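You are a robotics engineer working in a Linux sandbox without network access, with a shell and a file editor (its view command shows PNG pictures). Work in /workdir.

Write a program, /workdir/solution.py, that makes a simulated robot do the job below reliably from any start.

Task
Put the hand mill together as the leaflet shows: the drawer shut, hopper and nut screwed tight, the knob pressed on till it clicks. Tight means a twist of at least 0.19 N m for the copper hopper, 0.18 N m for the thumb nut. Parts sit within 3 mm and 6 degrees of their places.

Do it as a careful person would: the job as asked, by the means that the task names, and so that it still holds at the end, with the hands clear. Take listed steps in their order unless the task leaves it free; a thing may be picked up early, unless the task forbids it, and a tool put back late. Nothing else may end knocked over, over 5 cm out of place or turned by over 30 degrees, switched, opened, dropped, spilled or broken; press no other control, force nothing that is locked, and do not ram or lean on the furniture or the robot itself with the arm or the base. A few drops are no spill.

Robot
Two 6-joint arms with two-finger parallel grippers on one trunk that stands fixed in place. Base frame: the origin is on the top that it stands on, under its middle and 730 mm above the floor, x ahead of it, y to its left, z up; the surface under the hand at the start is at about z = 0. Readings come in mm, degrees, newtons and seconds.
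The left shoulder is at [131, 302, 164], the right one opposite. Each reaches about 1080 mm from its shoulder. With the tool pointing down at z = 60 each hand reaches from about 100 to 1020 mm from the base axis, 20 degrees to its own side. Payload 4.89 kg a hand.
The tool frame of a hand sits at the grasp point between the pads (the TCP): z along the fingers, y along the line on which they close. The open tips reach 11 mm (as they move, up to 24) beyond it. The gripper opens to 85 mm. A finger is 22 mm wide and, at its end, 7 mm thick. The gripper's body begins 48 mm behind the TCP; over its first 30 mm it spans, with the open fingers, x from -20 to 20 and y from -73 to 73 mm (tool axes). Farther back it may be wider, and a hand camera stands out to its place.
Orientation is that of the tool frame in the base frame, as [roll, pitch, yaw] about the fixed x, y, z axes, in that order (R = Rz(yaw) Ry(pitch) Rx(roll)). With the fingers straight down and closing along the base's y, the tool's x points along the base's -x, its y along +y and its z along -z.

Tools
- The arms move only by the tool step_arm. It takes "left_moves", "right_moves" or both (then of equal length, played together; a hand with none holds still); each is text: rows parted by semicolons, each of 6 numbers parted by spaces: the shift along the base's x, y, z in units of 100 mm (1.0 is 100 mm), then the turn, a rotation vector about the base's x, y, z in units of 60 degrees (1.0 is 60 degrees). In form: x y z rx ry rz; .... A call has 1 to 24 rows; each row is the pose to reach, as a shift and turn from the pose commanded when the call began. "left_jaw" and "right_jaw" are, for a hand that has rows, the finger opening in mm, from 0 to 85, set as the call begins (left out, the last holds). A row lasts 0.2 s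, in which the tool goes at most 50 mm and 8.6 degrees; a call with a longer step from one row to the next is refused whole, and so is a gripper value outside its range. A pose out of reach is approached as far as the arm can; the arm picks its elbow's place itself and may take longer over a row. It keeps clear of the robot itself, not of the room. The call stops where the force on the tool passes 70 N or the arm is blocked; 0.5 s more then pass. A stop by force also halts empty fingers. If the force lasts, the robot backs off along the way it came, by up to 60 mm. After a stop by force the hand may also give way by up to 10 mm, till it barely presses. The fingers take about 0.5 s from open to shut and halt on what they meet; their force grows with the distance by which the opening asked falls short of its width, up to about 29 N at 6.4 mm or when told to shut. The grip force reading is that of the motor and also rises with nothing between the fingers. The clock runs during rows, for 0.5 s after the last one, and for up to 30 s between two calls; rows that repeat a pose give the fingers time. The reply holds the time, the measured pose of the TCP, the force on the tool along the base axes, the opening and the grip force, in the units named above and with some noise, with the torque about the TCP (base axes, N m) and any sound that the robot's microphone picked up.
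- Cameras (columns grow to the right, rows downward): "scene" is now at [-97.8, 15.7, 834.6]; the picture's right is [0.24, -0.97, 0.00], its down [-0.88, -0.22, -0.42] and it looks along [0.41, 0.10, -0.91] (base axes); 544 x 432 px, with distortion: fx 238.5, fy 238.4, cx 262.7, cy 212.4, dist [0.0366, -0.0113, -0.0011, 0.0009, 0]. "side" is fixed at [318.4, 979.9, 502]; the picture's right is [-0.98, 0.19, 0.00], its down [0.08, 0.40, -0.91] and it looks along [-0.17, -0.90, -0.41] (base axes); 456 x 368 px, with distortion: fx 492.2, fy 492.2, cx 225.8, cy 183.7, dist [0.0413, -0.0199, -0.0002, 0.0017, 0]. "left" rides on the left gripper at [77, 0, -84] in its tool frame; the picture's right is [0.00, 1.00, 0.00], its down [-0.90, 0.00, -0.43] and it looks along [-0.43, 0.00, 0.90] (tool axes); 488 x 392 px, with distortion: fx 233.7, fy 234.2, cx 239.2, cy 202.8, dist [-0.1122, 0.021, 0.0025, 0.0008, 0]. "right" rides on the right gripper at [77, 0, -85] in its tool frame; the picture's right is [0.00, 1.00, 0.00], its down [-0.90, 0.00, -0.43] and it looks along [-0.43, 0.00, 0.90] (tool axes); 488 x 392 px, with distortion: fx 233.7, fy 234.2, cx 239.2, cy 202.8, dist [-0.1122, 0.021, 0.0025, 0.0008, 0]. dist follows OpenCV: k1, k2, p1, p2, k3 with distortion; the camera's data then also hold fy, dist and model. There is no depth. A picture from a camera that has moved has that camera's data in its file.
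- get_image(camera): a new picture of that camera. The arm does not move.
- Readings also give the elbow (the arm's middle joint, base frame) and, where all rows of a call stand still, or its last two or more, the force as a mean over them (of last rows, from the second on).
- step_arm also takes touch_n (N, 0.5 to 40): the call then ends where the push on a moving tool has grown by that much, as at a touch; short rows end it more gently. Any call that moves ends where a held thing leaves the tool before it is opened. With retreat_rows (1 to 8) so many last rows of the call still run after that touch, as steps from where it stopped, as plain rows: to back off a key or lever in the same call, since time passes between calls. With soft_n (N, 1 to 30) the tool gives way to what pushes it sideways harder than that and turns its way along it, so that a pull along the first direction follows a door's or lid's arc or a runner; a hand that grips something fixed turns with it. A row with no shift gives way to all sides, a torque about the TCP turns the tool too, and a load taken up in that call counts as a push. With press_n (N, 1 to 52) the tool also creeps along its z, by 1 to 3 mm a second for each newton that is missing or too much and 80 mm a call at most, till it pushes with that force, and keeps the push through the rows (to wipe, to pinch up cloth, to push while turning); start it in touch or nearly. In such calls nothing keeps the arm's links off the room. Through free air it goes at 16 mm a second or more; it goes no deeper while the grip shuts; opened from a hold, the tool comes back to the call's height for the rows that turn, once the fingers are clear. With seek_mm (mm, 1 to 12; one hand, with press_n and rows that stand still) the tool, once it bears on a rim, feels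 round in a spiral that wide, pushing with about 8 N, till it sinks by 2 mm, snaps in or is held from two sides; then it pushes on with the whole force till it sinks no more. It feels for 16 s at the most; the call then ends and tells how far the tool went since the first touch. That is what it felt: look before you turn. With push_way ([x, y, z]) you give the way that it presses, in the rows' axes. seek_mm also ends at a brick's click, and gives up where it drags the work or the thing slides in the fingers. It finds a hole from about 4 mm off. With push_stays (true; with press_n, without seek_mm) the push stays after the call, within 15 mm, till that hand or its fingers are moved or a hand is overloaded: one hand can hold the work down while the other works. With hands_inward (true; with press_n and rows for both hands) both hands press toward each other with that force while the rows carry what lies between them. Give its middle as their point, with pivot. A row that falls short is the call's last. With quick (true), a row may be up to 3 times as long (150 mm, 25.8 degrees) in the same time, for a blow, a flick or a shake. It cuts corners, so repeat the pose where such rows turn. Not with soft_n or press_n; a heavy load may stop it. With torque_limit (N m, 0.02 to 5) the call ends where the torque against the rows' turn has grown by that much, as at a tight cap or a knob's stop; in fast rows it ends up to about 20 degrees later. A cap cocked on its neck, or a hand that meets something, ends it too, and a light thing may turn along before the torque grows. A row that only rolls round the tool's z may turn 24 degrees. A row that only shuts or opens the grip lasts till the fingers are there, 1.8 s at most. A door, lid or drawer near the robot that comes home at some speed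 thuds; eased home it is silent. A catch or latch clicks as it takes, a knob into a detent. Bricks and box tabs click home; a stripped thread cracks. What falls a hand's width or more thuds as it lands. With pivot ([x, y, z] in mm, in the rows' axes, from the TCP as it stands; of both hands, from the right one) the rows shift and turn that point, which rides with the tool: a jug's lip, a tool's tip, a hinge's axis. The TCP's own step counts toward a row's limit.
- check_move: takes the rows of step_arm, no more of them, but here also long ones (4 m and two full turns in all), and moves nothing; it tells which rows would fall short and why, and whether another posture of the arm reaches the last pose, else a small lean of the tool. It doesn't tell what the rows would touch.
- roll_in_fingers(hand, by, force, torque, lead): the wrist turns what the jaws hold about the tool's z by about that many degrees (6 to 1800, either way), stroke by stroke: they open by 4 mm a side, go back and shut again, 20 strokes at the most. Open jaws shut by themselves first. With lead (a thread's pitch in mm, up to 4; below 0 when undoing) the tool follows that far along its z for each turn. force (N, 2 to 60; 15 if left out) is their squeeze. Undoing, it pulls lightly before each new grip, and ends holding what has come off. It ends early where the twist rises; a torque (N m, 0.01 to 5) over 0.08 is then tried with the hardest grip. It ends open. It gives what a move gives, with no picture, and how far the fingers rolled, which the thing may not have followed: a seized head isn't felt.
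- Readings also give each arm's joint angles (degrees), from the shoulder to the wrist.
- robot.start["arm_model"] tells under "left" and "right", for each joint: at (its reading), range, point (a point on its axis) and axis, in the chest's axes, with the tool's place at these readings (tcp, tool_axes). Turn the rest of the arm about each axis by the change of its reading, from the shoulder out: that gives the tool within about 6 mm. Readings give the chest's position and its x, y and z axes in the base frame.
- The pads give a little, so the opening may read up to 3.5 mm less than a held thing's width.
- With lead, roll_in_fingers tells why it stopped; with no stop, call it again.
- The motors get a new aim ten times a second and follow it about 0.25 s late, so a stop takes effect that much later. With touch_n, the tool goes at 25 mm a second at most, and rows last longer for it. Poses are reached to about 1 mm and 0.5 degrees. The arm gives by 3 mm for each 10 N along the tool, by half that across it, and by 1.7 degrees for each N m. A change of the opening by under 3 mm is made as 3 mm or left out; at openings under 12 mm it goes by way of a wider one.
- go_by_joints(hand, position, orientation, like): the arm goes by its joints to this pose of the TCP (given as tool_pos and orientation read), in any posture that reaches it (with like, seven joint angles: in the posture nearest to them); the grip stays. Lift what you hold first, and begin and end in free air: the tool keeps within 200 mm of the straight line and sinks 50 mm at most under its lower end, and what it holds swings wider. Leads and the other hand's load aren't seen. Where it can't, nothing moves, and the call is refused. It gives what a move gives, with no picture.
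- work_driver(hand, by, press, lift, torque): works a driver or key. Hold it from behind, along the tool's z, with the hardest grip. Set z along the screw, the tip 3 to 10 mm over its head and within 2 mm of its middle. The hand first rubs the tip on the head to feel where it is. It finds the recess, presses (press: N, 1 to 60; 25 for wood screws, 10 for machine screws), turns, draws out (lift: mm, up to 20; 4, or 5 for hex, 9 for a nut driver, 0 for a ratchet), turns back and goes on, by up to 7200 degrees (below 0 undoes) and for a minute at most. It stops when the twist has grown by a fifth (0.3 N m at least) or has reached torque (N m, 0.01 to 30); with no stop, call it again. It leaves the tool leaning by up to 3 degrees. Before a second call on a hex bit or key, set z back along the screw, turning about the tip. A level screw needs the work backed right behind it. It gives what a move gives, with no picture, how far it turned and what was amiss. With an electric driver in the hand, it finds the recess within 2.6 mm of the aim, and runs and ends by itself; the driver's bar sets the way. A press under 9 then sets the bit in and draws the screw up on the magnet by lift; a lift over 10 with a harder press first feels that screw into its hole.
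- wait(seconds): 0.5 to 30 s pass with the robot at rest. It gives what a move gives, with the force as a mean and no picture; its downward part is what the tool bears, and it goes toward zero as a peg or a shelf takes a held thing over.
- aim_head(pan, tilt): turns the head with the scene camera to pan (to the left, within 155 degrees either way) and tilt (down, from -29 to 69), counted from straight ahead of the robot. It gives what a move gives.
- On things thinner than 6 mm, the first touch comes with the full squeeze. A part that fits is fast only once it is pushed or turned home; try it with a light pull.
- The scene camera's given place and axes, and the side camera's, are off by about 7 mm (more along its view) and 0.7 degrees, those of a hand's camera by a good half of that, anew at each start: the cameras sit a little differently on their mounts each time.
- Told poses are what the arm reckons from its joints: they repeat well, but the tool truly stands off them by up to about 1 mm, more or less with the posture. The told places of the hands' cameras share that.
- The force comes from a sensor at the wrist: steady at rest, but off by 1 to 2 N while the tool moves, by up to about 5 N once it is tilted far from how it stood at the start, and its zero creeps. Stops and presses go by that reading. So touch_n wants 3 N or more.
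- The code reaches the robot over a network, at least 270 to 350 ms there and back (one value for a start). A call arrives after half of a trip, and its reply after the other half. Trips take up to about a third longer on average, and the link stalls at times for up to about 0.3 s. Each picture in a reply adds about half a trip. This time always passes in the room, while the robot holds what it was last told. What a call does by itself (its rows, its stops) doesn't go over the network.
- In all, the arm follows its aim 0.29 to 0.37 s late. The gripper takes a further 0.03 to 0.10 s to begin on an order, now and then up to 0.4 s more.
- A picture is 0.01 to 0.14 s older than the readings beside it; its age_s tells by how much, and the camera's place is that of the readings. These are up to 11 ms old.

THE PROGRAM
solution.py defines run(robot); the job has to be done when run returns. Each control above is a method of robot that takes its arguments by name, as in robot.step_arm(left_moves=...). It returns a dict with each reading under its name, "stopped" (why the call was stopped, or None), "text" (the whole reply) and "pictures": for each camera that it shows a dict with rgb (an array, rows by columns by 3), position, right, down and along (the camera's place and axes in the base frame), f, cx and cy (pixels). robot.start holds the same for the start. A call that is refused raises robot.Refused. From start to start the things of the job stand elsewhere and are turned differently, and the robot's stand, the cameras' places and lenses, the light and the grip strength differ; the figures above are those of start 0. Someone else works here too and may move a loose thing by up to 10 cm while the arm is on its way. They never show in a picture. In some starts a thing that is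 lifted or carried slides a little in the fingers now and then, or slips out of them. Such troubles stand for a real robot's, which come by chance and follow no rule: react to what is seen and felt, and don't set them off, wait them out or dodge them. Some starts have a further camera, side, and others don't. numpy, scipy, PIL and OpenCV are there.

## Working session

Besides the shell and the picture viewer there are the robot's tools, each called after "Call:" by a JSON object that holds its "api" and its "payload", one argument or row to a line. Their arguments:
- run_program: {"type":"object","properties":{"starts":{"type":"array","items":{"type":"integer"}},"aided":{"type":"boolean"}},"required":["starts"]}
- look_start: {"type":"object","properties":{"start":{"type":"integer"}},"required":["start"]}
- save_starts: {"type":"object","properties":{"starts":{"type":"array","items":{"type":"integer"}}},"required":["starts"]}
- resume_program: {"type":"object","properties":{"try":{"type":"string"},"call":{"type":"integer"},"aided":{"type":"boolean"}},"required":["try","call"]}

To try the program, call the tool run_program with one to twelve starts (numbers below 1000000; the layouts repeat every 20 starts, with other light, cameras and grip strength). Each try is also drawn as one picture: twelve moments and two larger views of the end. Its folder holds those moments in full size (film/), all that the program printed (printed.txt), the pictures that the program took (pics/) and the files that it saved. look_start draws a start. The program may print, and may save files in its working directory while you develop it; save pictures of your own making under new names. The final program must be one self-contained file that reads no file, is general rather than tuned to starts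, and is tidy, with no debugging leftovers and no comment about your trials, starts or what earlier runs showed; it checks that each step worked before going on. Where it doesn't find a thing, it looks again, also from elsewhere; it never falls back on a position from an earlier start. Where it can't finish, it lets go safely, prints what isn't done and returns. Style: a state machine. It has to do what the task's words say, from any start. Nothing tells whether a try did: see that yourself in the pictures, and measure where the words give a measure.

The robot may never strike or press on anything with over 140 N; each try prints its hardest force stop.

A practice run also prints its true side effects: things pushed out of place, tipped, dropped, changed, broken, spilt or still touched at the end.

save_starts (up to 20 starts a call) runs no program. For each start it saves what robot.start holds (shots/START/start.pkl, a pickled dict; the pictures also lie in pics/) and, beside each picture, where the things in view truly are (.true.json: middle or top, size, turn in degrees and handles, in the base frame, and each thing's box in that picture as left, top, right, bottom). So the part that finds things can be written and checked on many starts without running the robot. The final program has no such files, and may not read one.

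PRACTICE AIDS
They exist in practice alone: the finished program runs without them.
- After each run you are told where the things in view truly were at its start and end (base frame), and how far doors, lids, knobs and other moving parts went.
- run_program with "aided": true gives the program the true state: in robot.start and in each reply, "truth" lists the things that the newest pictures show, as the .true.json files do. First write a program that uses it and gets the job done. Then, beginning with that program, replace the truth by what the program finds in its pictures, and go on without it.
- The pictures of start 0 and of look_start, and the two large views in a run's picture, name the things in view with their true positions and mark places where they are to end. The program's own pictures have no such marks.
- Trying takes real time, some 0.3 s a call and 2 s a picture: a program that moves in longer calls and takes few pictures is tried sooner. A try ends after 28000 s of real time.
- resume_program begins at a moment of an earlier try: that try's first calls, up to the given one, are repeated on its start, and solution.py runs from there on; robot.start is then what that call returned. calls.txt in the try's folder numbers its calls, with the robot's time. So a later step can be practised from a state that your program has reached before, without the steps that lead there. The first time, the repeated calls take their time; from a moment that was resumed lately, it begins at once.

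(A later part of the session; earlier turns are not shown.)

```bash
cd /workdir; cat src/45_search* src/50_motion*
```

```text
# ======================================================================================
# Search: finding things of which nothing is known but their shape and colour.
# ======================================================================================

UPRIGHT = np.diag([1e-3, 1e-3, 1e5, 1e5, 1e5, 1e-3])   # a stiffness that lets a thing slide and turn on the table


def stiffness_in(T, values, lever=np.zeros(3)):
    """A stiffness given along and about the axes of a pose, for the point at `lever` from the model's middle."""
    axes = np.kron(np.eye(2), T[:3, :3].T)
    axes[:3, 3:] = np.radians(np.cross(lever, np.eye(3))) @ axes[3:, 3:]
    return axes.T @ np.diag(values) @ axes


def best_views(views, place, radius, blockers, count):
    """The views that show a ball best: near, unblocked, and from different sides."""
    points = place + radius * 0.7 * np.array([0 * Z, 0.3 * Z] + [heading(a) for a in range(0, 360, 45)])
    worth = np.array([(v.shows(v.project(points)) & v.unblocked(points, blockers)).mean() ** 3
                      / norm(place - v.eye) for v in views])
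    ways, chosen = unit(np.reshape([place - v.eye for v in views], (-1, 3))), []
    while views and len(chosen) < count and worth.max() > 5e-5:
        chosen.append(worth.argmax())
        worth *= np.minimum(np.linalg.norm(ways - ways[chosen[-1]], axis=1) / 0.6, 1)
    return [views[k] for k in chosen]


def grain_of(model):
    """The step in which places are tried for a model."""
    return np.clip(model.radius / 12, 3, 11)


def sweep(model, T, shifts, views, blockers):
    """For each of many shifts of a pose, roughly how well the model's edges suit the pictures."""
    got, total, middle = 0.0, 10.0, carry(T, model.middle)
    for view in views:
        trace = Trace(view, model, T, blockers, fineness=8)
        if len(trace.points) > 3:
            width = max(grain_of(model) * view.focal[0] / norm(middle - view.eye), 1.5)
            normals = trace.image(T)[2][:, None] * width * 0.8
            pixels = view.project(carry(T, trace.points)[:, None] + shifts)
            inner, outer = (sample(view.blurred(round(width)), pixels + side * normals) for side in (-1, 1))
            strength = steepness(inner - outer) / ((inner + outer).mean(2) / 2 + 25)
            merit = strength / (strength + 0.25) * trace.agreement(inner, outer) * view.shows(pixels)
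            got += trace.weight @ (merit * (0.3 + likeness(inner, trace.inside[:, None])))
            total += trace.weight.sum()
    return got / total + np.zeros(len(shifts))


class Ground:
    """A grid over the table with the heights of what loose things can rest on."""

    STEP = 4.0

    def __init__(self, low, high, supports):
        self.low = np.array(low, float)
        self.cells = np.stack(np.meshgrid(*(np.arange(a, b, self.STEP) for a, b in zip(low, high)), [0.0],
                                          indexing='ij'), -1)[:, :, 0]
        eye, points = Z * 1e6, self.cells.reshape(-1, 3)
        for model, T in supports:
            depths = model.cast(carry(inverse(T), eye), unit(points * (1, 1, 0) - eye) @ T[:3, :3])[0]
            points[:, 2] = np.maximum(points[:, 2], eye[2] + depths * unit(points - eye)[:, 2])

    def level(self, points):
        i, j = np.moveaxis(np.rint((points[..., :2] - self.low) / self.STEP).astype(int), -1, 0)
        return self.cells[np.clip(i, 0, self.cells.shape[0] - 1), np.clip(j, 0, self.cells.shape[1] - 1), 2]

    def dropped(self, model, T, shifts):
        """The level shifts of a pose, each with the height at which the model, but for its rim, meets the ground."""
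        points = carry(T, model.hull[::len(model.hull) // 90 + 1])
        points = points + unit((carry(T, model.middle) - points) * (1, 1, 0)) * self.STEP + shifts[:, None]
        return shifts + Z * (self.level(points) - points[..., 2]).max(1)[:, None]

    def spread(self, model, R, place, reach):
        """A pose with the turn R, and the shifts of it that lay the model on the ground all round a place."""
        grain, T = grain_of(model), shift(place) @ R @ shift(-model.middle)
        steps = np.arange(-(reach // grain), reach // grain + 1) * grain
        shifts = self.dropped(model, T, np.array([(x, y, 0) for x in steps for y in steps if np.hypot(x, y) <= reach]))
        usual = Z * np.median(shifts[:, 2])
        return shift(usual) @ T, shifts - usual

    def rested(self, part, T):
        """The nearest pose in which a part lies flat on the ground; None if it is tilted far from all."""
        up = T[2, :3]
        spin = turn(Z * (bearing(up) - 180) * part.round)
        flat = min((carry(spin, turn(rest)[2, :3]) for rest in part.rests), key=lambda v: angle_between(v, up))
        if angle_between(flat, up) > 20:
            return None
        axis = unit(np.cross(T[:3, :3] @ flat, Z))
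        T = turn_about(carry(T, part.model.middle), axis * angle_between(flat, up)) @ T
        return shift(self.dropped(part.model, T, np.zeros((1, 3)))[0]) @ T

    def bears_flat(self, part, T):
        flat = self.rested(part, T)
        return flat is not None and abs(flat - T)[:3, :3].max() < 0.01 and abs(flat[2, 3] - T[2, 3]) < 0.5


@dataclass
class Sighting:
    pose: np.ndarray
    score: float
    views: list = ()


def best_of(sightings):
    return max(sightings, key=lambda sighting: sighting.score, default=Sighting(np.eye(4), 0.0))


def judged(model, T, views, blockers=(), credit=None):
    colour = min(colour_score(model, T, views, blockers) / 0.6, 1)
    return Sighting(T, edge_score(model, T, views, blockers, credit) * colour, views)


def likeliest(model, choices, views, blockers, keep=2):
    """The poses of a model that suit the views best. Each choice is a pose with shifts to try."""
    rough = []
    for T, shifts in choices if views else ():
        scores = sweep(model, T, shifts, views, blockers)
        rough.append(Sighting(shift(shifts[scores.argmax()]) @ T, scores.max()))
    return [sighting.pose for sighting in sorted(rough, key=lambda sighting: -sighting.score)[:keep]]


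def scan(model, choices, views, blockers=(), stiffness=None, keep=2):
    """The likeliest poses of a model, fitted to the views."""
    for T in likeliest(model, choices, views, blockers, keep):
        pixel = norm(carry(T, model.middle) - views[0].eye) / views[0].focal[0]
        first = round(np.clip(1.2 * grain_of(model) / pixel, 4, 14))
        yield fit(model, T, views, (first, (first + 3) // 2, 2, 2), stiffness, blockers)


def scan_upright(model, yaws, place, reach, views, ground, blockers=()):
    """The best sighting of a big thing that stands on the ground."""
    choices = [ground.spread(model, turn(Z * yaw), place, reach) for yaw in yaws]
    return best_of(judged(model, T, views, blockers) for T in scan(model, choices, views, (), UPRIGHT, keep=3))


def turns_of(part, rest):
    """Turns near enough to every way in which a part can lie in this rest."""
    count = 1 if part.round and norm(rest) % 180 == 0 else round(min(part.model.radius * 0.7, 36))
    return [turn(Z * yaw) @ turn(rest) for yaw in np.arange(count) * 360 / count]


def ways_to_lie(part):
    """Its rests, and for a round part also aslant against something."""
    return part.rests + (Y * 40,) * part.round


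class Backdrop:
    """What a view would show if there were nothing but the known things."""

    def __init__(self, view, things):
        self.view = view
        grid = np.stack(np.meshgrid(np.arange(1.0, view.width + 1, 3), np.arange(1.0, view.height + 1, 3)), -1)
        self.shape, self.rays = grid.shape[:2], view.rays(grid)
        self.depths = np.full(len(self.rays), 2000.0)
        self.add(view.screens + things)

    def add(self, things):
        """Sets `bare`, the pixels of level surfaces, and `corners`, where unexplained edges meet."""
        view = self.view
        self.depths = np.minimum(self.depths, depths_to(things, view.eye, self.rays))
        z = np.maximum(view.eye[2] + self.depths * self.rays[:, 2], 0).reshape(self.shape)
        high, low = ndimage.maximum_filter(z, 3), ndimage.minimum_filter(z, 3)
        self.bare = np.float32(high - low < 2).repeat(3, 0).repeat(3, 1)[:view.height, :view.width]
        scale = (0.3 + 0.7 * self.bare[..., None]) / (view.blurred(8).mean(2, keepdims=True) + 25)
        dx, dy = (np.gradient(view.blurred(2), axis=k) * scale for k in (0, 1))
        a, b, c = (cv2.GaussianBlur(product.mean(2), (0, 0), 4) for product in (dx * dx, dx * dy, dy * dy))
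        self.corners = np.sqrt(np.maximum(a + c - np.hypot(a - c, 2 * b), 0))

    def signs(self, stuff):
        """Per pixel, how much speaks for a small thing of this material."""
        alike = cv2.erode(likeness(self.view.rgb, np.float32(stuff)), np.ones((3, 3)))
        return np.sqrt(self.corners * cv2.GaussianBlur(alike, (0, 0), 3))

    def sees(self, points):
        """The numbers of the points that are in sight, with their rows, columns and distances."""
        pixels, distances = self.view.project(points), np.linalg.norm(points - self.view.eye, axis=1)
        seen = np.flatnonzero(self.view.shows(pixels, 5))
        rows, columns = np.int32(pixels[seen, ::-1].T + 0.5)
        depths = ndimage.minimum_filter(self.depths.reshape(self.shape), 3)
        free = depths[rows // 3, columns // 3] > distances[seen] - 10
        return seen[free], rows[free], columns[free], distances[seen[free]]


class Search:
    """Finds loose parts in a set of views."""

    PLAIN, SURE, LIKELY = 0.48, 0.38, 0.2   # scores

    def __init__(self, ground, known):
        self.ground, self.known, self.backdrops = ground, list(known), {}

    def add_views(self, views):
        self.backdrops.update({view: Backdrop(view, self.known) for view in views})

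    def add_things(self, things):
        self.known += things
        for backdrop in self.backdrops.values():
            backdrop.add(things)

    def spots(self, part, height, count, raised=False):
        """The places where, at this height, most is seen that has a part's colour and is not known yet.

        They lie on low ground, or else on `raised` ground that is level.
        """
        points = self.ground.cells.reshape(-1, 3) + height * Z
        evidence, weights = np.zeros(len(points)), np.full(len(points), 0.3)
        for backdrop in self.backdrops.values():
            seen, rows, columns, distances = backdrop.sees(points)
            weights[seen] += (330 / distances) ** 2
            evidence[seen] += (330 / distances) ** 2 * backdrop.signs(part.model.main_stuff)[rows, columns]
        high, low = (rank(self.ground.cells[..., 2], 3) for rank in (ndimage.maximum_filter, ndimage.minimum_filter))
        area = (low > 30) & (high - low < 2) if raised else high < 30
        evidence = (ndimage.gaussian_filter((evidence / weights).reshape(area.shape) * area, 1.5) * area).ravel()
        for _ in range(count):
            if evidence.max() > 0.03:
                place = points[evidence.argmax()] - height * Z
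                evidence[np.linalg.norm((points - place)[:, :2], axis=1) < part.model.radius + 10] = 0
                yield place

    def judged(self, part, T, views):
        """Edges that known things may have caused count less, and a part can't lie inside another."""
        sighting = judged(part.model, T, views, self.known, lambda view: 0.5 + 0.5 * self.backdrops[view].bare)
        if part.blind:
            sighting.score *= 0.5 + 0.5 * hole_score(part.model, T, views)
        gap = min(distance(part.model, T, *placed, reach=0) for placed in self.known)
        sighting.score *= np.interp(gap, (-6, -1.5), (0.5, 1))
        return sighting

    def settled(self, part, T, views):
        """The sighting at a freely fitted pose, or lying flat if that suits the views nearly as well."""
        free, flat = self.judged(part, T, views), self.ground.rested(part, T)
        free.score *= 0.85
        free.pose = shift(0, 0, max(-carry(T, part.model.hull)[:, 2].min(), 0)) @ T
        if flat is None or free.score < 0.1:
            return free
        return best_of([free, self.judged(part, fit(part.model, flat, views, (3, 2, 2), UPRIGHT, self.known), views)])

    def at(self, part, place, rests, enough=1.0):
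        """The best sighting of a part that covers this place, trying the rests until a score is enough."""
        model, best = part.model, best_of([])
        views = best_views(list(self.backdrops), place + Z * model.radius / 2, model.radius, self.known, 4)
        for rest in rests:
            choices = [self.ground.spread(model, R, place, model.radius) for R in turns_of(part, rest)]
            best = best_of([best] + [self.settled(part, T, views) for T in scan(model, choices, views, self.known)])
            if best.score > enough:
                break
        along, rivals = best.pose[:3, np.argmax(model.high - model.low)] * (1, 1, 0) * model.radius / 5, []
        if best.score < 0.55 and norm(along) > 7:   # a long part's sides also fit where its ends don't
            rivals += [shift(along * k) @ best.pose for k in (-2, -1, 1, 2)]
        if part.round and len(part.rests) > 2:      # and a squat one looks much the same upside down
            rivals += [best.pose @ turn_about(model.middle, 180 * Y)]
        return best_of([best] + [self.settled(part, fit(model, T, views, (6, 4, 2, 2), None, self.known), views)
                                 for T in rivals if best.score > self.LIKELY])

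    def best(self, part, thorough):
        """The best sighting of a part anywhere. Unless thorough, it is only looked for upright."""
        top, best = part.model.high[2], best_of([])
        tries = [(place, part.rests[:1]) for place in self.spots(part, top - 6, 4)] if top > 100 else []
        rests = ways_to_lie(part) if thorough else part.rests[:1]
        places = itertools.chain(self.spots(part, 10, 5 if thorough else 2),
                                 self.spots(part, 10, 2 * thorough, raised=True))
        for place, rests in itertools.chain(tries, zip(places, itertools.repeat(rests))):
            best = best_of([best, self.at(part, place, rests, self.PLAIN)])
            if best.score > (self.SURE if thorough else self.PLAIN):
                break
        return best

    def find(self, parts):
        """The best sighting of each part. Those that are sure become known things."""
        found = {}
        for thorough, least in ((False, self.PLAIN), (True, self.SURE)):
            for part in sorted(parts, key=lambda part: part.model.main_stuff == STEEL or -part.model.radius):
                if part not in found or found[part].score <= self.PLAIN:
                    found[part] = self.best(part, thorough)
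                    if found[part].score > least:
                        self.add_things([(part.model, found[part].pose)])
        return found
# ======================================================================================
# Motion: the arms, the room that they have, and the paths that they take.
# ======================================================================================

JOINT_WEIGHTS = np.array([1, 1, 0.8, 0.5, 0.5, 0.3])
OUT_OF_REACH = 'out of reach'


class Hitch(Exception):
    """A step did not go as planned."""


@dataclass
class Load:
    """A part in a hand, with its pose in the tool frame and its width between the pads."""
    part: Part
    hold: np.ndarray
    width: float


class Arm:
    """An arm with its hand: readings, the camera's mount, the load, and moves along given poses."""

    def __init__(self, rig, name, side):
        self.rig, self.name, self.side = rig, name, side
        start = rig.robot.start
        chest = frame(start['chest position'], start['chest axes'][2], start['chest axes'][0])
        self.linkage = Linkage(start['arm_model'][name], chest, side)
        self.mount = np.eye(4)
        self.load = None
        self.home = shift(420, -350 * side, 420) @ turn(180 * Y)
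        self.waiting = self.linkage.posture(self.home)   # where it is counted on to be while the other arm works

    def reading(self, key):
        return np.array(self.rig.readings[f'{self.name}_{key}'], float)

    @property
    def pose(self):
        T = shift(self.reading('tool_pos'))
        T[:3, :3] = Rotation.from_euler('xyz', self.reading('orientation'), degrees=True).as_matrix()
        return T

    @property
    def posture(self):
        return self.reading('joint angles')[[0, 1, 3, 4, 5, 6]]

    @property
    def gap(self):
        return float(np.clip(self.reading('finger_gap'), 0, 85))

    def rows(self, poses):
        here = self.pose
        return ';'.join(' '.join(f'{v:.5f}' for v in np.r_[(place_of(T) - place_of(here)) / 100,
                                                          turn_vector(T @ inverse(here)) / 60]) for T in poses)

    def follow(self, poses, jaw=None, **options):
        """Go through poses that lie a row apart; returns why the arm stopped early, or None."""
        if jaw is not None:
            options[f'{self.name}_jaw'] = float(np.clip(jaw, 0, 85))
        for first in range(0, len(poses), 20):
            rows = {f'{self.name}_moves': self.rows(poses[first:first + 20])}
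            reply = self.rig.call('step_arm', **rows, **options)
            if self.load and ('left the tool' in reply['text'] or self.gap < self.load.width - 6):
                load, self.load = self.load, None
                self.rig.last_seen[load.part] = place_of(self.pose)
                self.stay(2, jaw=load.width + 8)
                raise Hitch(f'the {load.part.name} slipped out of the fingers')
            if reply['stopped'] or OUT_OF_REACH in reply['text']:
                return reply['stopped'] or OUT_OF_REACH
        return None

    def line(self, T, pace=25.0, **options):
        """Go straight to a pose, by about `pace` mm a row."""
        here = self.pose
        count = max(norm(place_of(T) - place_of(here)) / pace, norm(turn_vector(T @ inverse(here))) / 6, 1)
        count = int(np.ceil(count))
        return self.follow([blend(here, T, (k + 1) / count) for k in range(count)], **options)

    def stay(self, rows=3, **options):
        return self.follow([self.pose] * rows, **options)

    def settle(self, T):
        """Go straight to a pose and take out what the arm misses it by."""
        for _ in range(3):
            stop = self.line(T, 10)
            if stop or norm(place_of(T) - place_of(self.pose)) < 0.25:
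                break
        return stop

    def manages(self, poses):
        """Whether the robot itself reckons that the hand can go through these poses."""
        return 'fall short' not in self.rig.call('check_move', **{f'{self.name}_moves': self.rows(poses)})['text']

    def strain(self, T):
        """How awkward a pose is for this arm; None if it is out of reach."""
        posture = self.linkage.posture(T)
        if posture is None:
            return None
        _, _, elbow, _, bend, roll = posture
        return ((roll / 110) ** 2 + ((bend - 90) / 35) ** 2 + max(elbow - 140, 35 - elbow, 0) / 8
                + max(T[1, 3] * self.side + 50, 0) / 80)

    @contextlib.contextmanager
    def stationed(self, T):
        """Count on this arm for a while to wait at a pose."""
        usual, self.waiting = self.waiting, self.linkage.posture(T)
        try:
            yield
        finally:
            self.waiting = usual

    def look(self):
        picture = self.rig.call('get_image', camera=self.name)['pictures'][self.name]
        return View(picture, self.pose, self.mount, self.screens())

    def screens(self):
        """What of the robot can stand in this hand's sight."""
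        found = []
        for arm in self.rig.arms:
            links = arm.linkage
            far = links.owner < (5 if arm is self else 8)
            found += [(gripper(round(arm.gap)), arm.pose),
                      (Balls(links.balls(arm.posture)[0][0, far], links.radii[far] + 5), np.eye(4))]
        return found


class Rig:
    """The robot, and what is known to stand around it."""

    MARGIN = 10.0   # between the arms and things
    SAG = 15.0      # more than that under a load, which may slide down in the fingers

    def __init__(self, robot):
        self.robot, self.readings, self.reply = robot, dict(robot.start), robot.start
        self.arms = [Arm(self, 'left', -1), Arm(self, 'right', 1)]
        self.things = {'pole': (POLE, np.eye(4))}
        self.things.update({f'{arm.name} foot': (FOOT, shift(arm.linkage.base * (1, 1, 0))) for arm in self.arms})
        self.bounds = np.array([(-1000.0, -600.0, 0.0), (650.0, 600.0, 1100.0)])
        self.leeway = 0.0     # by how much a stroke among things may cut into the robot's margins to itself
        self.chance = np.random.default_rng(0)
        self.heard = []
        self.last_seen = {}   # per part, where it was last known to be

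    def call(self, control, **arguments):
        try:
            self.reply = getattr(self.robot, control)(**arguments)
        except self.robot.Refused as refusal:
            raise Hitch(f'{control} was refused: {refusal}')
        self.readings.update(self.reply)
        self.heard += [line for line in self.reply['text'].splitlines() if line.startswith('heard')]
        return self.reply

    @contextlib.contextmanager
    def supposing(self, **changes):
        """Reckon for a while with things placed otherwise; None leaves a thing out."""
        real = self.things
        self.things = {name: placed for name, placed in {**real, **changes}.items() if placed}
        try:
            yield
        finally:
            self.things = real

    def other(self, arm):
        return self.arms[arm is self.arms[0]]

    def nearer_first(self, place):
        return sorted(self.arms, key=lambda arm: place[1] * arm.side)

    def employ(self, arm):
        """Have the other arm wait where it is counted on to be."""
        other = self.other(arm)
        if abs(other.posture - other.waiting).max() > 5:
            self.travel(other, other.linkage.poses(other.waiting)[0])

    def arm_room(self, arm, postures, partner=None, whole=True, load=None):
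        """For each posture, by how much the arm stays outside all margins.

        `partner` is the other arm's posture. Unless `whole`, hand and load are left to closer checks.
        """
        links, other, load = arm.linkage, self.other(arm), load or arm.load
        balls, poses = links.balls(postures)
        others = other.linkage.balls(other.posture if partner is None else partner)[0]
        room = np.minimum(links.own_room(balls), links.mutual_room(balls, others, whole)) + self.leeway * (not whole)
        moving = (links.owner >= 2) & ((links.owner < 8) | whole)
        balls, radii = balls[:, moving], links.radii[moving]
        if whole and load:
            hull = load.part.model.hull
            points = carry_all(poses, carry(load.hold, hull[::len(hull) // 40 + 1]))
            balls = np.hstack([balls, points, points - self.SAG * Z])
            radii = np.r_[radii, np.full(2 * points.shape[1], 4.0)]
        gaps = np.minimum(balls - self.bounds[0], self.bounds[1] - balls).min(-1)
        for model, T in self.things.values():
            gaps = np.minimum(gaps, model.gap_within(carry(inverse(T), balls), 100))
        return np.minimum(room, (gaps - radii).min(1) - self.MARGIN)

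    def route(self, arm, goal, caution=0.0):
        """Postures from the present one to the goal, between which the joints can move evenly."""
        links, ends = arm.linkage, np.array([arm.posture, goal])
        rooms = np.minimum(self.arm_room(arm, ends), caution) - 2

        def advance(a, b):
            """The last free posture on the way from a to b. Only near the ends may it have as little room as they."""
            line = between(a, b, 1.0)
            least = [np.interp(np.linalg.norm((line - end) * JOINT_WEIGHTS, axis=1), (4, 20), (room, caution - 2))
                     for end, room in zip(ends, rooms)]
            free = self.arm_room(arm, line) >= np.minimum(*least)
            free &= (abs(line[:, 4] - 90) < 72) & (line[:, 2] > 12)
            return b if free.all() else line[max(free.argmin() - 3, 0)]

        def grow(tree, aim):
            """Trees are lists of branches, each of which runs from the root to a tip."""
            branch = min(tree, key=lambda branch: norm((branch[-1] - aim) * JOINT_WEIGHTS))
            tree.append(branch + [advance(branch[-1], aim)])
            return tree[-1]

        if rooms[1] < -4:
            return None
        raised = [links.posture(shift(0, 0, up) @ T) for up in (60, 130, 220) for T in links.poses(ends)]
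        aims = [goal] + [q for q in raised if q is not None]
        trees = [[[end]] for end in ends]
        for attempt in range(400):
            aim = aims[attempt] if attempt < len(aims) else np.clip(
                aims[self.chance.integers(len(aims))] + self.chance.normal(size=6) * 16 / JOINT_WEIGHTS,
                links.limits[:, 0] + 5, links.limits[:, 1] - 5)
            side = attempt // 2 % 2 if attempt >= len(aims) else max(attempt - 1, 0) % 2
            first = grow(trees[side], aim)
            second = grow(trees[1 - side], first[-1])
            if second[-1] is first[-1]:
                path = first + second[-2::-1]
                return shortened(path[::-1] if side else path, lambda a, b: advance(a, b) is b)
        return None

    def gets_to(self, arm, T, jaw=None):
        """Take the hand through free air to a pose; returns False if there is no way.

        Where the robot shies from itself, the hand goes back a little, and a way with wider margins is tried.
        """
        goal = arm.linkage.posture(T)
        for caution in () if goal is None else (0, 15, 35):
            path = self.route(arm, goal, caution)
            if path is None:
                break
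            poses = [arm.pose] + paced(arm.linkage, path, 30 if arm.load else 38) + [T]
            stop = arm.follow(poses[1:], jaw)
            if stop is None:
                return True
            reached = np.argmin([apart(pose, arm.pose)[0] + 5 * apart(pose, arm.pose)[1] for pose in poses])
            for pose in poses[max(reached - 2, 0):reached + 1][::-1]:
                arm.line(pose)
            if stop != OUT_OF_REACH:
                raise Hitch(f'the {arm.name} arm was stopped on its way: {stop}')
        return False

    def travel(self, arm, T, jaw=None):
        if not self.gets_to(arm, T, jaw):
            raise Hitch(f'the {arm.name} arm finds no way')


def paced(linkage, path, pace):
    """The hand's poses along a path of postures, a row apart."""
    poses = linkage.poses(np.vstack([between(a, b, 0.2) for a, b in zip(path, path[1:])]))
    turns = Rotation.from_matrix(poses[1:, :3, :3] @ poses[:-1, :3, :3].transpose(0, 2, 1)).magnitude()
    steps = np.maximum(np.linalg.norm(np.diff(poses[:, :3, 3], axis=0), axis=1) / pace, np.degrees(turns) / 6.5)
    return list(poses[np.searchsorted(np.cumsum(steps), np.linspace(0, steps.sum(), int(steps.sum()) + 2)[1:-1])])


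def between(a, b, step):
    return np.linspace(a, b, int(abs((b - a) * JOINT_WEIGHTS).max() / step) + 2)


def shortened(path, joins):
    """Cut the corners of a path wherever `joins` allows the direct way."""
    for _ in range(2):
        points = [q for a, b in zip(path, path[1:]) for q in np.linspace(a, b, 5)[:-1]] + [path[-1]]
        path, at = [points[0]], 0
        while at < len(points) - 1:
            at = next((k for k in range(len(points) - 1, at + 1, -1) if joins(points[at], points[k])), at + 1)
            path.append(points[at])
        path.reverse()
    return path
```

```bash
cd /workdir; cat src/55_bench*
```

```text
# ======================================================================================
# The bench: what is known of the table and the mill, and the looks that keep it true.
# ======================================================================================

def pointing(place, yaw=0.0, lean=0.0):
    """A tool pose with the fingers down, turned by `yaw`, then leant so that the camera's side rises."""
    return shift(place) @ turn(Z * yaw) @ turn(Y * (180 + lean))


def viewpoint(target, yaw, lean, away):
    """The tool pose at which the camera sees a target from this far, well clear of the fingers."""
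    T = pointing((0, 0, 0), yaw, lean)
    return shift(target - carry(T @ CAMERA @ turn(X * 14), Z * away)) @ T


def block(xs, ys, zs, at=None):
    """A space that the arms keep out of while it is not known what stands there."""
    return Model(Box(BACKDROP, xs, ys, zs, at))


class Bench:
    # Where the left hand looks from; the right one mirrors it.
    # Overviews: x, y, z, yaw. Sweeps: x and y from the board's middle, yaw, lean. The others: yaw, lean.
    OVERVIEWS = ((330, 260, 420, 0), (360, 170, 480, 25), (300, 330, 470, -30))
    SWEEPS = ((50, 330, 0, 0), (-60, 330, 90, 0), (-190, 100, -30, 10), (-100, 290, -150, 5))
    ROUND_VIEWS = ((-150, 0), (-80, -30), (0, -25), (80, 0), (-60, 30))
    SIDES, LOW_SIDES = ((-110, -15), (0, -20), (110, -15)), ((-100, 25), (0, -20), (100, 25))
    FIRM = ('spindle', 'ring', 'hopper', 'lid', 'collar')   # parts that mark the mill's axis once they are in
    # How stiffly the mill holds a part, along and about the part's axes, where it is not just free to rise.
    PLAY = {'drawer': (3, 0.01, 100, 100, 100, 3), 'crank': (30, 30, 0.3, 10, 0.5, 0.01),
            'knob': (3, 3, 0.1, 3, 3, 100), 'brush': (10, 10, 0.1, 0.3, 0.3, 100)}

    def __init__(self, rig):
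        self.rig = rig
        self.seated = []      # names of the parts that are in the mill
        self.proof = {}       # per loose part, the views that show it as it lies
        self.studied = set()  # (part, arm) where that arm has seen it from close by
        self.ground = None

    # ---- What is known ----

    def pose(self, name):
        return self.rig.things[name][1]

    def middle(self, name):
        return carry(self.pose(name), self.rig.things[name][0].middle)

    def others(self, *names):
        """All known things but the named ones, and the parts in the hands."""
        held = [(arm.load.part.model, arm.pose @ arm.load.hold) for arm in self.rig.arms if arm.load]
        return held + [placed for name, placed in self.rig.things.items()
                       if name not in names and not name.startswith('unseen')]

    def note(self, part, T, views=(), seated=False):
        self.forget(part)
        self.rig.things.pop(f'unseen {part.name}', None)
        self.rig.things[part.name], self.proof[part] = (part.model, T), list(views)
        self.seated += [part.name] * seated

    def forget(self, part):
        if part.name in self.rig.things:
            self.rig.last_seen[part] = self.middle(part.name)
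            del self.rig.things[part.name]
        self.seated = [name for name in self.seated if name != part.name]
        self.studied -= {(part, arm) for arm in self.rig.arms}

    def doubt(self, part):
        """Have a part looked for anew. Till it is found, the arms keep clear of where it was."""
        if part.name in self.rig.things:
            self.rig.things[f'unseen {part.name}'] = self.rig.things[part.name]
            self.forget(part)

    def crank_turn(self):
        """Which way the crank points, in the stand's frame."""
        return bearing((inverse(self.pose('stand')) @ self.pose('crank'))[:3, 0])

    def seat(self, part, spin=0.0):
        """Where a part belongs. The knob's seat goes round with the crank."""
        around = self.crank_turn() if part.name == 'knob' and 'crank' in self.seated else 0.0
        return self.pose('stand') @ turn(Z * around) @ shift(part.seat) @ turn(Z * spin)

    def entry(self, part, spin=0.0):
        """A part's poses on its way out of the mill."""
        return [shift(self.pose('stand')[:3, :3] @ offset) @ self.seat(part, spin) for offset in part.entry]

    def off_seat(self, part):
        """By how much a part in the mill misses its seat, in mm and in degrees of tilt."""
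        T, seat = self.pose(part.name), self.seat(part)
        return norm(place_of(T) - place_of(seat)), angle_between(T[:3, 2], Z)

    def map_ground(self):
        middle = place_of(self.pose('board'))[:2]
        supports = [self.rig.things[name] for name in ('board', 'stand', *self.seated)]
        supports += [(LEAFLET, T) for model, T in self.rig.things.values() if model is EASEL]
        self.ground = Ground(middle - (360, 600), middle + (300, 600), supports)

    # ---- Looking ----

    def look_at(self, arm, target, yaw, lean, away):
        """A list with one view of the target, from as near to the wanted side as the arm gets; else empty."""
        self.rig.employ(arm)
        changes = itertools.product((0, 30, 60), (0, -20, 20, -40, 40), (0, -10, 10, 25))
        for farther, turned, leant in sorted(changes, key=lambda c: c[0] / 30 + abs(c[1]) / 20 + abs(c[2]) / 10):
            T = viewpoint(target, yaw + turned, lean + leant, away + farther)
            posture = arm.linkage.posture(T)
            if posture is not None and self.rig.arm_room(arm, posture)[0] > 0 and self.rig.gets_to(arm, T):
                return [arm.look()]
        return []

    def look_around(self, target, away, arms=None, sides=SIDES):
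        """Views of a target from several sides, by the first arm that gets more than one."""
        views, turned = [], self.rig.chance.uniform(-20, 20)
        for arm in arms or self.rig.nearer_first(target):
            for yaw, lean in sides:
                views += self.look_at(arm, target, yaw + turned, lean, away)
            if len(views) > 1:
                break
        return views

    def look_over(self, arm, scatter=0.0):
        """Views of the arm's half of the table."""
        views, mirror = [], -arm.side
        for x, y, yaw, lean in self.SWEEPS + self.rig.chance.normal(size=(4, 4)) * scatter * (1, 1, 1, 0.2):
            views += self.look_at(arm, carry(self.pose('board'), (x, y * mirror, -BOARD_TOP)), yaw * mirror, lean, 330)
        return views

    def scan_board(self, model, yaws, place, reach, views, blockers=()):
        """The best sighting of a big thing that stands on the board near a place."""
        board = Ground(place[:2] - 300, place[:2] + 300, [self.rig.things['board']])
        return scan_upright(model, yaws, place, reach, views, board, blockers)

    # ---- The first survey ----

    def survey(self):
        """Find board, stand, leaflets and parts, and calibrate both hand cameras on the way."""
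        things, views = self.rig.things, []
        things['unseen parts'] = block((215, 900), (-900, 900), (0, 130)), np.eye(4)
        things['unseen back'] = block((480, 900), (-900, 900), (0, 270)), np.eye(4)
        self.find_board_and_stand()
        for arm in self.rig.arms:
            views += self.look_over(arm)
            for yaw, lean in self.ROUND_VIEWS:
                views += self.look_at(arm, self.middle('stand'), -yaw * arm.side, lean, 245)
            self.calibrate(arm, [view for view in views if view.mount is arm.mount])
        things['board'] = BOARD, fit(BOARD, self.pose('board'), views, (8, 5, 3, 2), UPRIGHT, self.others('board'))
        self.find_leaflets(views)
        self.find(list(PARTS.values()), views)
        del things['unseen parts']

    def find_board_and_stand(self):
        rig, views = self.rig, []
        for x, y, z, yaw in rig.chance.permutation(self.OVERVIEWS) if 'stand' in rig.things else self.OVERVIEWS:
            for arm in rig.arms:
                rig.travel(arm, pointing((x, -y * arm.side, z), -yaw * arm.side))
            views += [arm.look() for arm in rig.arms]
            board = scan_upright(BOARD, range(-12, 13, 3), 300 * X, 260, views, Ground((0, 0), (9, 9), []))
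            ground = Ground((-120, -600), (700, 600), [(BOARD, board.pose)])
            stand = scan_upright(STAND, range(0, 360, 10), place_of(board.pose), 130, views, ground)
            if min(board.score, stand.score) > 0.15:
                break
        else:
            raise Hitch('the board with the stand is not to be seen')
        rig.things.update(board=(BOARD, board.pose), stand=(STAND, stand.pose))
        rig.things['unseen back'] = block((0, 150), (-540, 540), (0, 305), shift(160, 0, 0) @ turn(30 * Y)), board.pose
        x, y, _ = place_of(board.pose)
        rig.bounds[:, 1], rig.bounds[1, 0] = (y - 640, y + 690), x + 365

    def calibrate(self, arm, views):
        """Find how the hand's camera sits on its mount, from views of the stand from all sides and of the fingers."""
        stand = self.pose('stand')
        views = [view for view in views if len(Trace(view, STAND, stand).points) > 60]
        yaws = bearing(stand[:3, 0]) + np.arange(0, 360, 90)   # from afar, its sides are easily taken for each other
        stand = self.scan_board(STAND, yaws, carry(stand, STAND.middle), 45, views).pose
        stand = fit(STAND, stand, views, (12, 10, 8, 6, 4, 3), UPRIGHT, mount=arm.mount)
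        stand = best_of(judged(STAND, stand @ turn(Z * spin), views) for spin in range(0, 360, 90)).pose
        stand = fit(STAND, stand, views, (6, 4, 3, 2, 2), UPRIGHT, mount=arm.mount, marks=PAD_SIDES)
        if len(views) < 3 or judged(STAND, stand, views).score < 0.35:
            arm.mount[:] = np.eye(4)
            raise Hitch(f'the {arm.name} camera could not be calibrated')
        self.rig.things['stand'] = STAND, stand

    def find_leaflets(self, views):
        """Once both are found, they take the place of the space kept free for them."""
        ledge, found = Ground((0, 0), (9, 9), [(block((-9, 99), (-9, 99), (0, LEAFLET.low[2])), np.eye(4))]), {}
        for side in (-1, 1):
            place = carry(self.pose('board'), (250, 240 * side, 0))
            chosen = best_views(views, place + (-50, 0, 60), 150, [], 5)
            leaflet = scan_upright(LEAFLET, range(-9, 10, 3), place, 90, chosen, ledge)
            if leaflet.score > 0.2:
                found[f'leaflet {side}'] = EASEL, leaflet.pose
        self.rig.things.update(found)
        if len(found) == 2:
            del self.rig.things['unseen back']

    # ---- Loose parts ----

    def find(self, parts, views=()):
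        """Look for parts in the given views, round where they were last, then all over the table, and again."""
        def batches():
            yield views
            for part in [part for part in parts if part in self.rig.last_seen and len(parts) < 3]:
                yield self.look_around(self.rig.last_seen[part] * (1, 1, 0) + 20 * Z, 310)
            for scatter in (0, 40, 60):
                for arm in self.rig.arms:
                    yield self.look_over(arm, scatter) + self.look_around(self.middle('stand'), 300, [arm])

        self.map_ground()
        search = Search(self.ground, self.others())
        for batch in filter(None, batches()):
            search.add_views(batch)
            for part, sighting in search.find([part for part in parts if part.name not in self.rig.things]).items():
                if sighting.score > search.LIKELY:
                    self.note(part, sighting.pose, sighting.views)
                    doubtful = sighting.score <= search.SURE or sighting.pose[2, 2] < 0.9 or part in self.rig.last_seen
                    if doubtful and self.study(part, search=search):
                        search.add_things([self.rig.things[part.name]])
            if all(part.name in self.rig.things for part in parts):
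                return
        raise Hitch('not to be seen: ' + ', '.join(part.name for part in parts if part.name not in self.rig.things))

    def study(self, part, arm=None, search=None):
        """Look at a loose part from close by and from several sides; returns whether it is there."""
        place = self.middle(part.name)
        views = self.look_around(place, 195, arm and [arm])
        close = Search(self.ground, self.others(part.name))
        close.add_views(views)
        refitted = fit(part.model, self.pose(part.name), views, (8, 5, 3, 2, 2), None, close.known)
        sighting = best_of([close.at(part, place, ways_to_lie(part)), close.settled(part, refitted, views)])
        if search:
            search.add_views(views)
        if views and sighting.score < 0.3:
            self.forget(part)
            return False
        if views:
            self.note(part, sighting.pose, views)
        self.studied |= {(part, other) for other in self.rig.arms
                         if other is arm or any(view.mount is other.mount for view in views)}
        return True

    def refit(self, part, view):
        """Correct a part's pose by a new view; returns whether it still lies about where it did."""
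        T, blockers = self.pose(part.name), self.others(part.name)
        views = [view] + [old for old in self.proof[part] if old.mount is view.mount]
        stiffness = UPRIGHT if self.ground.bears_flat(part, T) else np.eye(6) * 0.3
        T = fit(part.model, T, views, (8, 5, 3, 2, 2), stiffness, blockers)
        in_sight = len(Trace(view, part.model, T, blockers).points) > 15
        if in_sight and judged(part.model, T, [view], blockers).score < 0.2:
            self.forget(part)
            return False
        self.rig.things[part.name] = part.model, T
        return True

    def refit_load(self, arm, view):
        """Correct the held part's pose in the hand: it may have slid down between the pads, and a long one swung."""
        load, arm.load = arm.load, None
        hand, model, blockers = arm.pose, load.part.model, self.others()
        arm.load = load
        T, pads, y = hand @ load.hold, carry(hand, (0, 0, fingertip(arm.gap) - 6)), hand[:3, 1]
        axes = frame(pads, y * y[2] - Z, np.cross(Z, y))   # its z is the way down between the pads

        def sighting(start, reaches, play):
            stiffness = stiffness_in(axes, play, axes[:3, :3].T @ (pads - carry(start, model.middle)))
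            return judged(model, fit(model, start, [view], reaches, stiffness, blockers), [view], blockers)

        slid = [sighting(shift(axes[:3, 2] * by) @ T, (3, 2, 2), (20, 200, 2, 100, 20, 100)) for by in (2, 4, 6, 8)]
        if model.radius > 35:
            slides = np.array([(x, 0, z) for x in range(-6, 7, 3) for z in range(0, 25, 3)]) @ axes[:3, :3].T
            choices = [(turn_about(pads, y * swing) @ T, slides) for swing in range(-30, 31, 10)]
            loose = (0.5, 200, 0.1, 100, 0.05, 100)
            slid += [sighting(T, (16, 12, 8, 5, 3, 2, 2), loose)]
            slid += [sighting(start, (6, 4, 2, 2), loose) for start in likeliest(model, choices, [view], blockers, 3)]
        for found in slid:   # the greater the change, the more plainly the picture has to show it
            moved, turned = apart(found.pose, T, model.middle)
            found.score = (found.score - 0.07 - 0.007 * moved - 0.005 * turned) * (found.score > 0.45)
        load.hold = inverse(hand) @ best_of([sighting(T, (5, 3, 2, 2), (20, 200, 40, 100, 2, 100))] + slid).pose

    # ---- The mill ----

    def mill(self):
        """The stand with the parts that mark its axis, as one model, and everything else."""
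        names, stand = ['stand'] + [name for name in self.seated if name in self.FIRM], self.pose('stand')
        model = joined(*((self.rig.things[name][0], inverse(stand) @ self.pose(name)) for name in names))
        return model, self.others(*names)

    def move_mill(self, stand):
        change = stand @ inverse(self.pose('stand'))
        for name in ['stand'] + self.seated:
            self.rig.things[name] = self.rig.things[name][0], change @ self.pose(name)

    def refit_mill(self, arm, views):
        """Correct the mill's pose. If it is not where it was, look for it; returns whether the views held."""
        model, blockers = self.mill()
        fitted = fit(model, self.pose('stand'), views, (7, 4, 3, 2, 2), UPRIGHT, blockers)
        found = judged(model, fitted, views, blockers)
        if found.score > 0.25:
            self.move_mill(found.pose)
            return True
        place, yaw = self.middle('stand'), round(bearing(self.pose('stand')[:3, 0]))
        views = self.look_around(place, 360, [arm])
        blockers = self.others('stand', *self.seated)
        found = self.scan_board(model, range(yaw - 60, yaw + 61, 10), place, 130, views, blockers)
        if found.score < 0.25:
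            raise Hitch('the mill is not to be seen')
        self.move_mill(found.pose)
        self.map_ground()
        return False

    def sight_in_mill(self, part, views):
        """Look for a part on its way into its seat. If it is there, note how it sits and return True.

        How far in it is, is taken as it was felt unless the views clearly show otherwise.
        """
        model, seat, blockers = part.model, self.seat(part), self.others(part.name)
        way, free = seat[:3, :3] @ unit(part.entry[1]), np.array(self.PLAY.get(part.name, (30, 30, 0.1, 3, 3, 100)))
        held = np.r_[np.maximum(free[:3], 30 * abs(unit(part.entry[1]))), free[3:]]
        shifts, turns = np.arange(-2.0, norm(part.entry[1]) + 4, 2)[:, None] * way, [np.eye(4)]
        if part.name == 'crank':
            turns = [turn(Z * spin) @ turn(Y * droop) for spin in range(0, 360, 4) for droop in (0, 7)]
            shifts, free = (0 * shifts[:1], held) if 'nut' in self.seated else (shifts, free)

        def sighting(T, play):
            T = fit(model, T, views, (5, 3, 2, 2), stiffness_in(T, play, -model.middle), blockers)
            return judged(model, T, views, blockers)

        choices = [(seat @ R, shifts) for R in turns]
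        found = best_of(sighting(T, free) for T in likeliest(model, choices, views, blockers))
        if part.name in self.seated:
            T = self.pose(part.name).copy()
            T[:3, 3] = place_of(seat) + way * max((place_of(T) - place_of(seat)) @ way, 0)
            felt, found = sighting(T, held), best_of([found, sighting(T, free)])
            found = found if found.score > max(felt.score + 0.08, 0.25) else felt
        if found.score > 0.2:
            self.note(part, found.pose, views, seated=True)
        return found.score > 0.2
```

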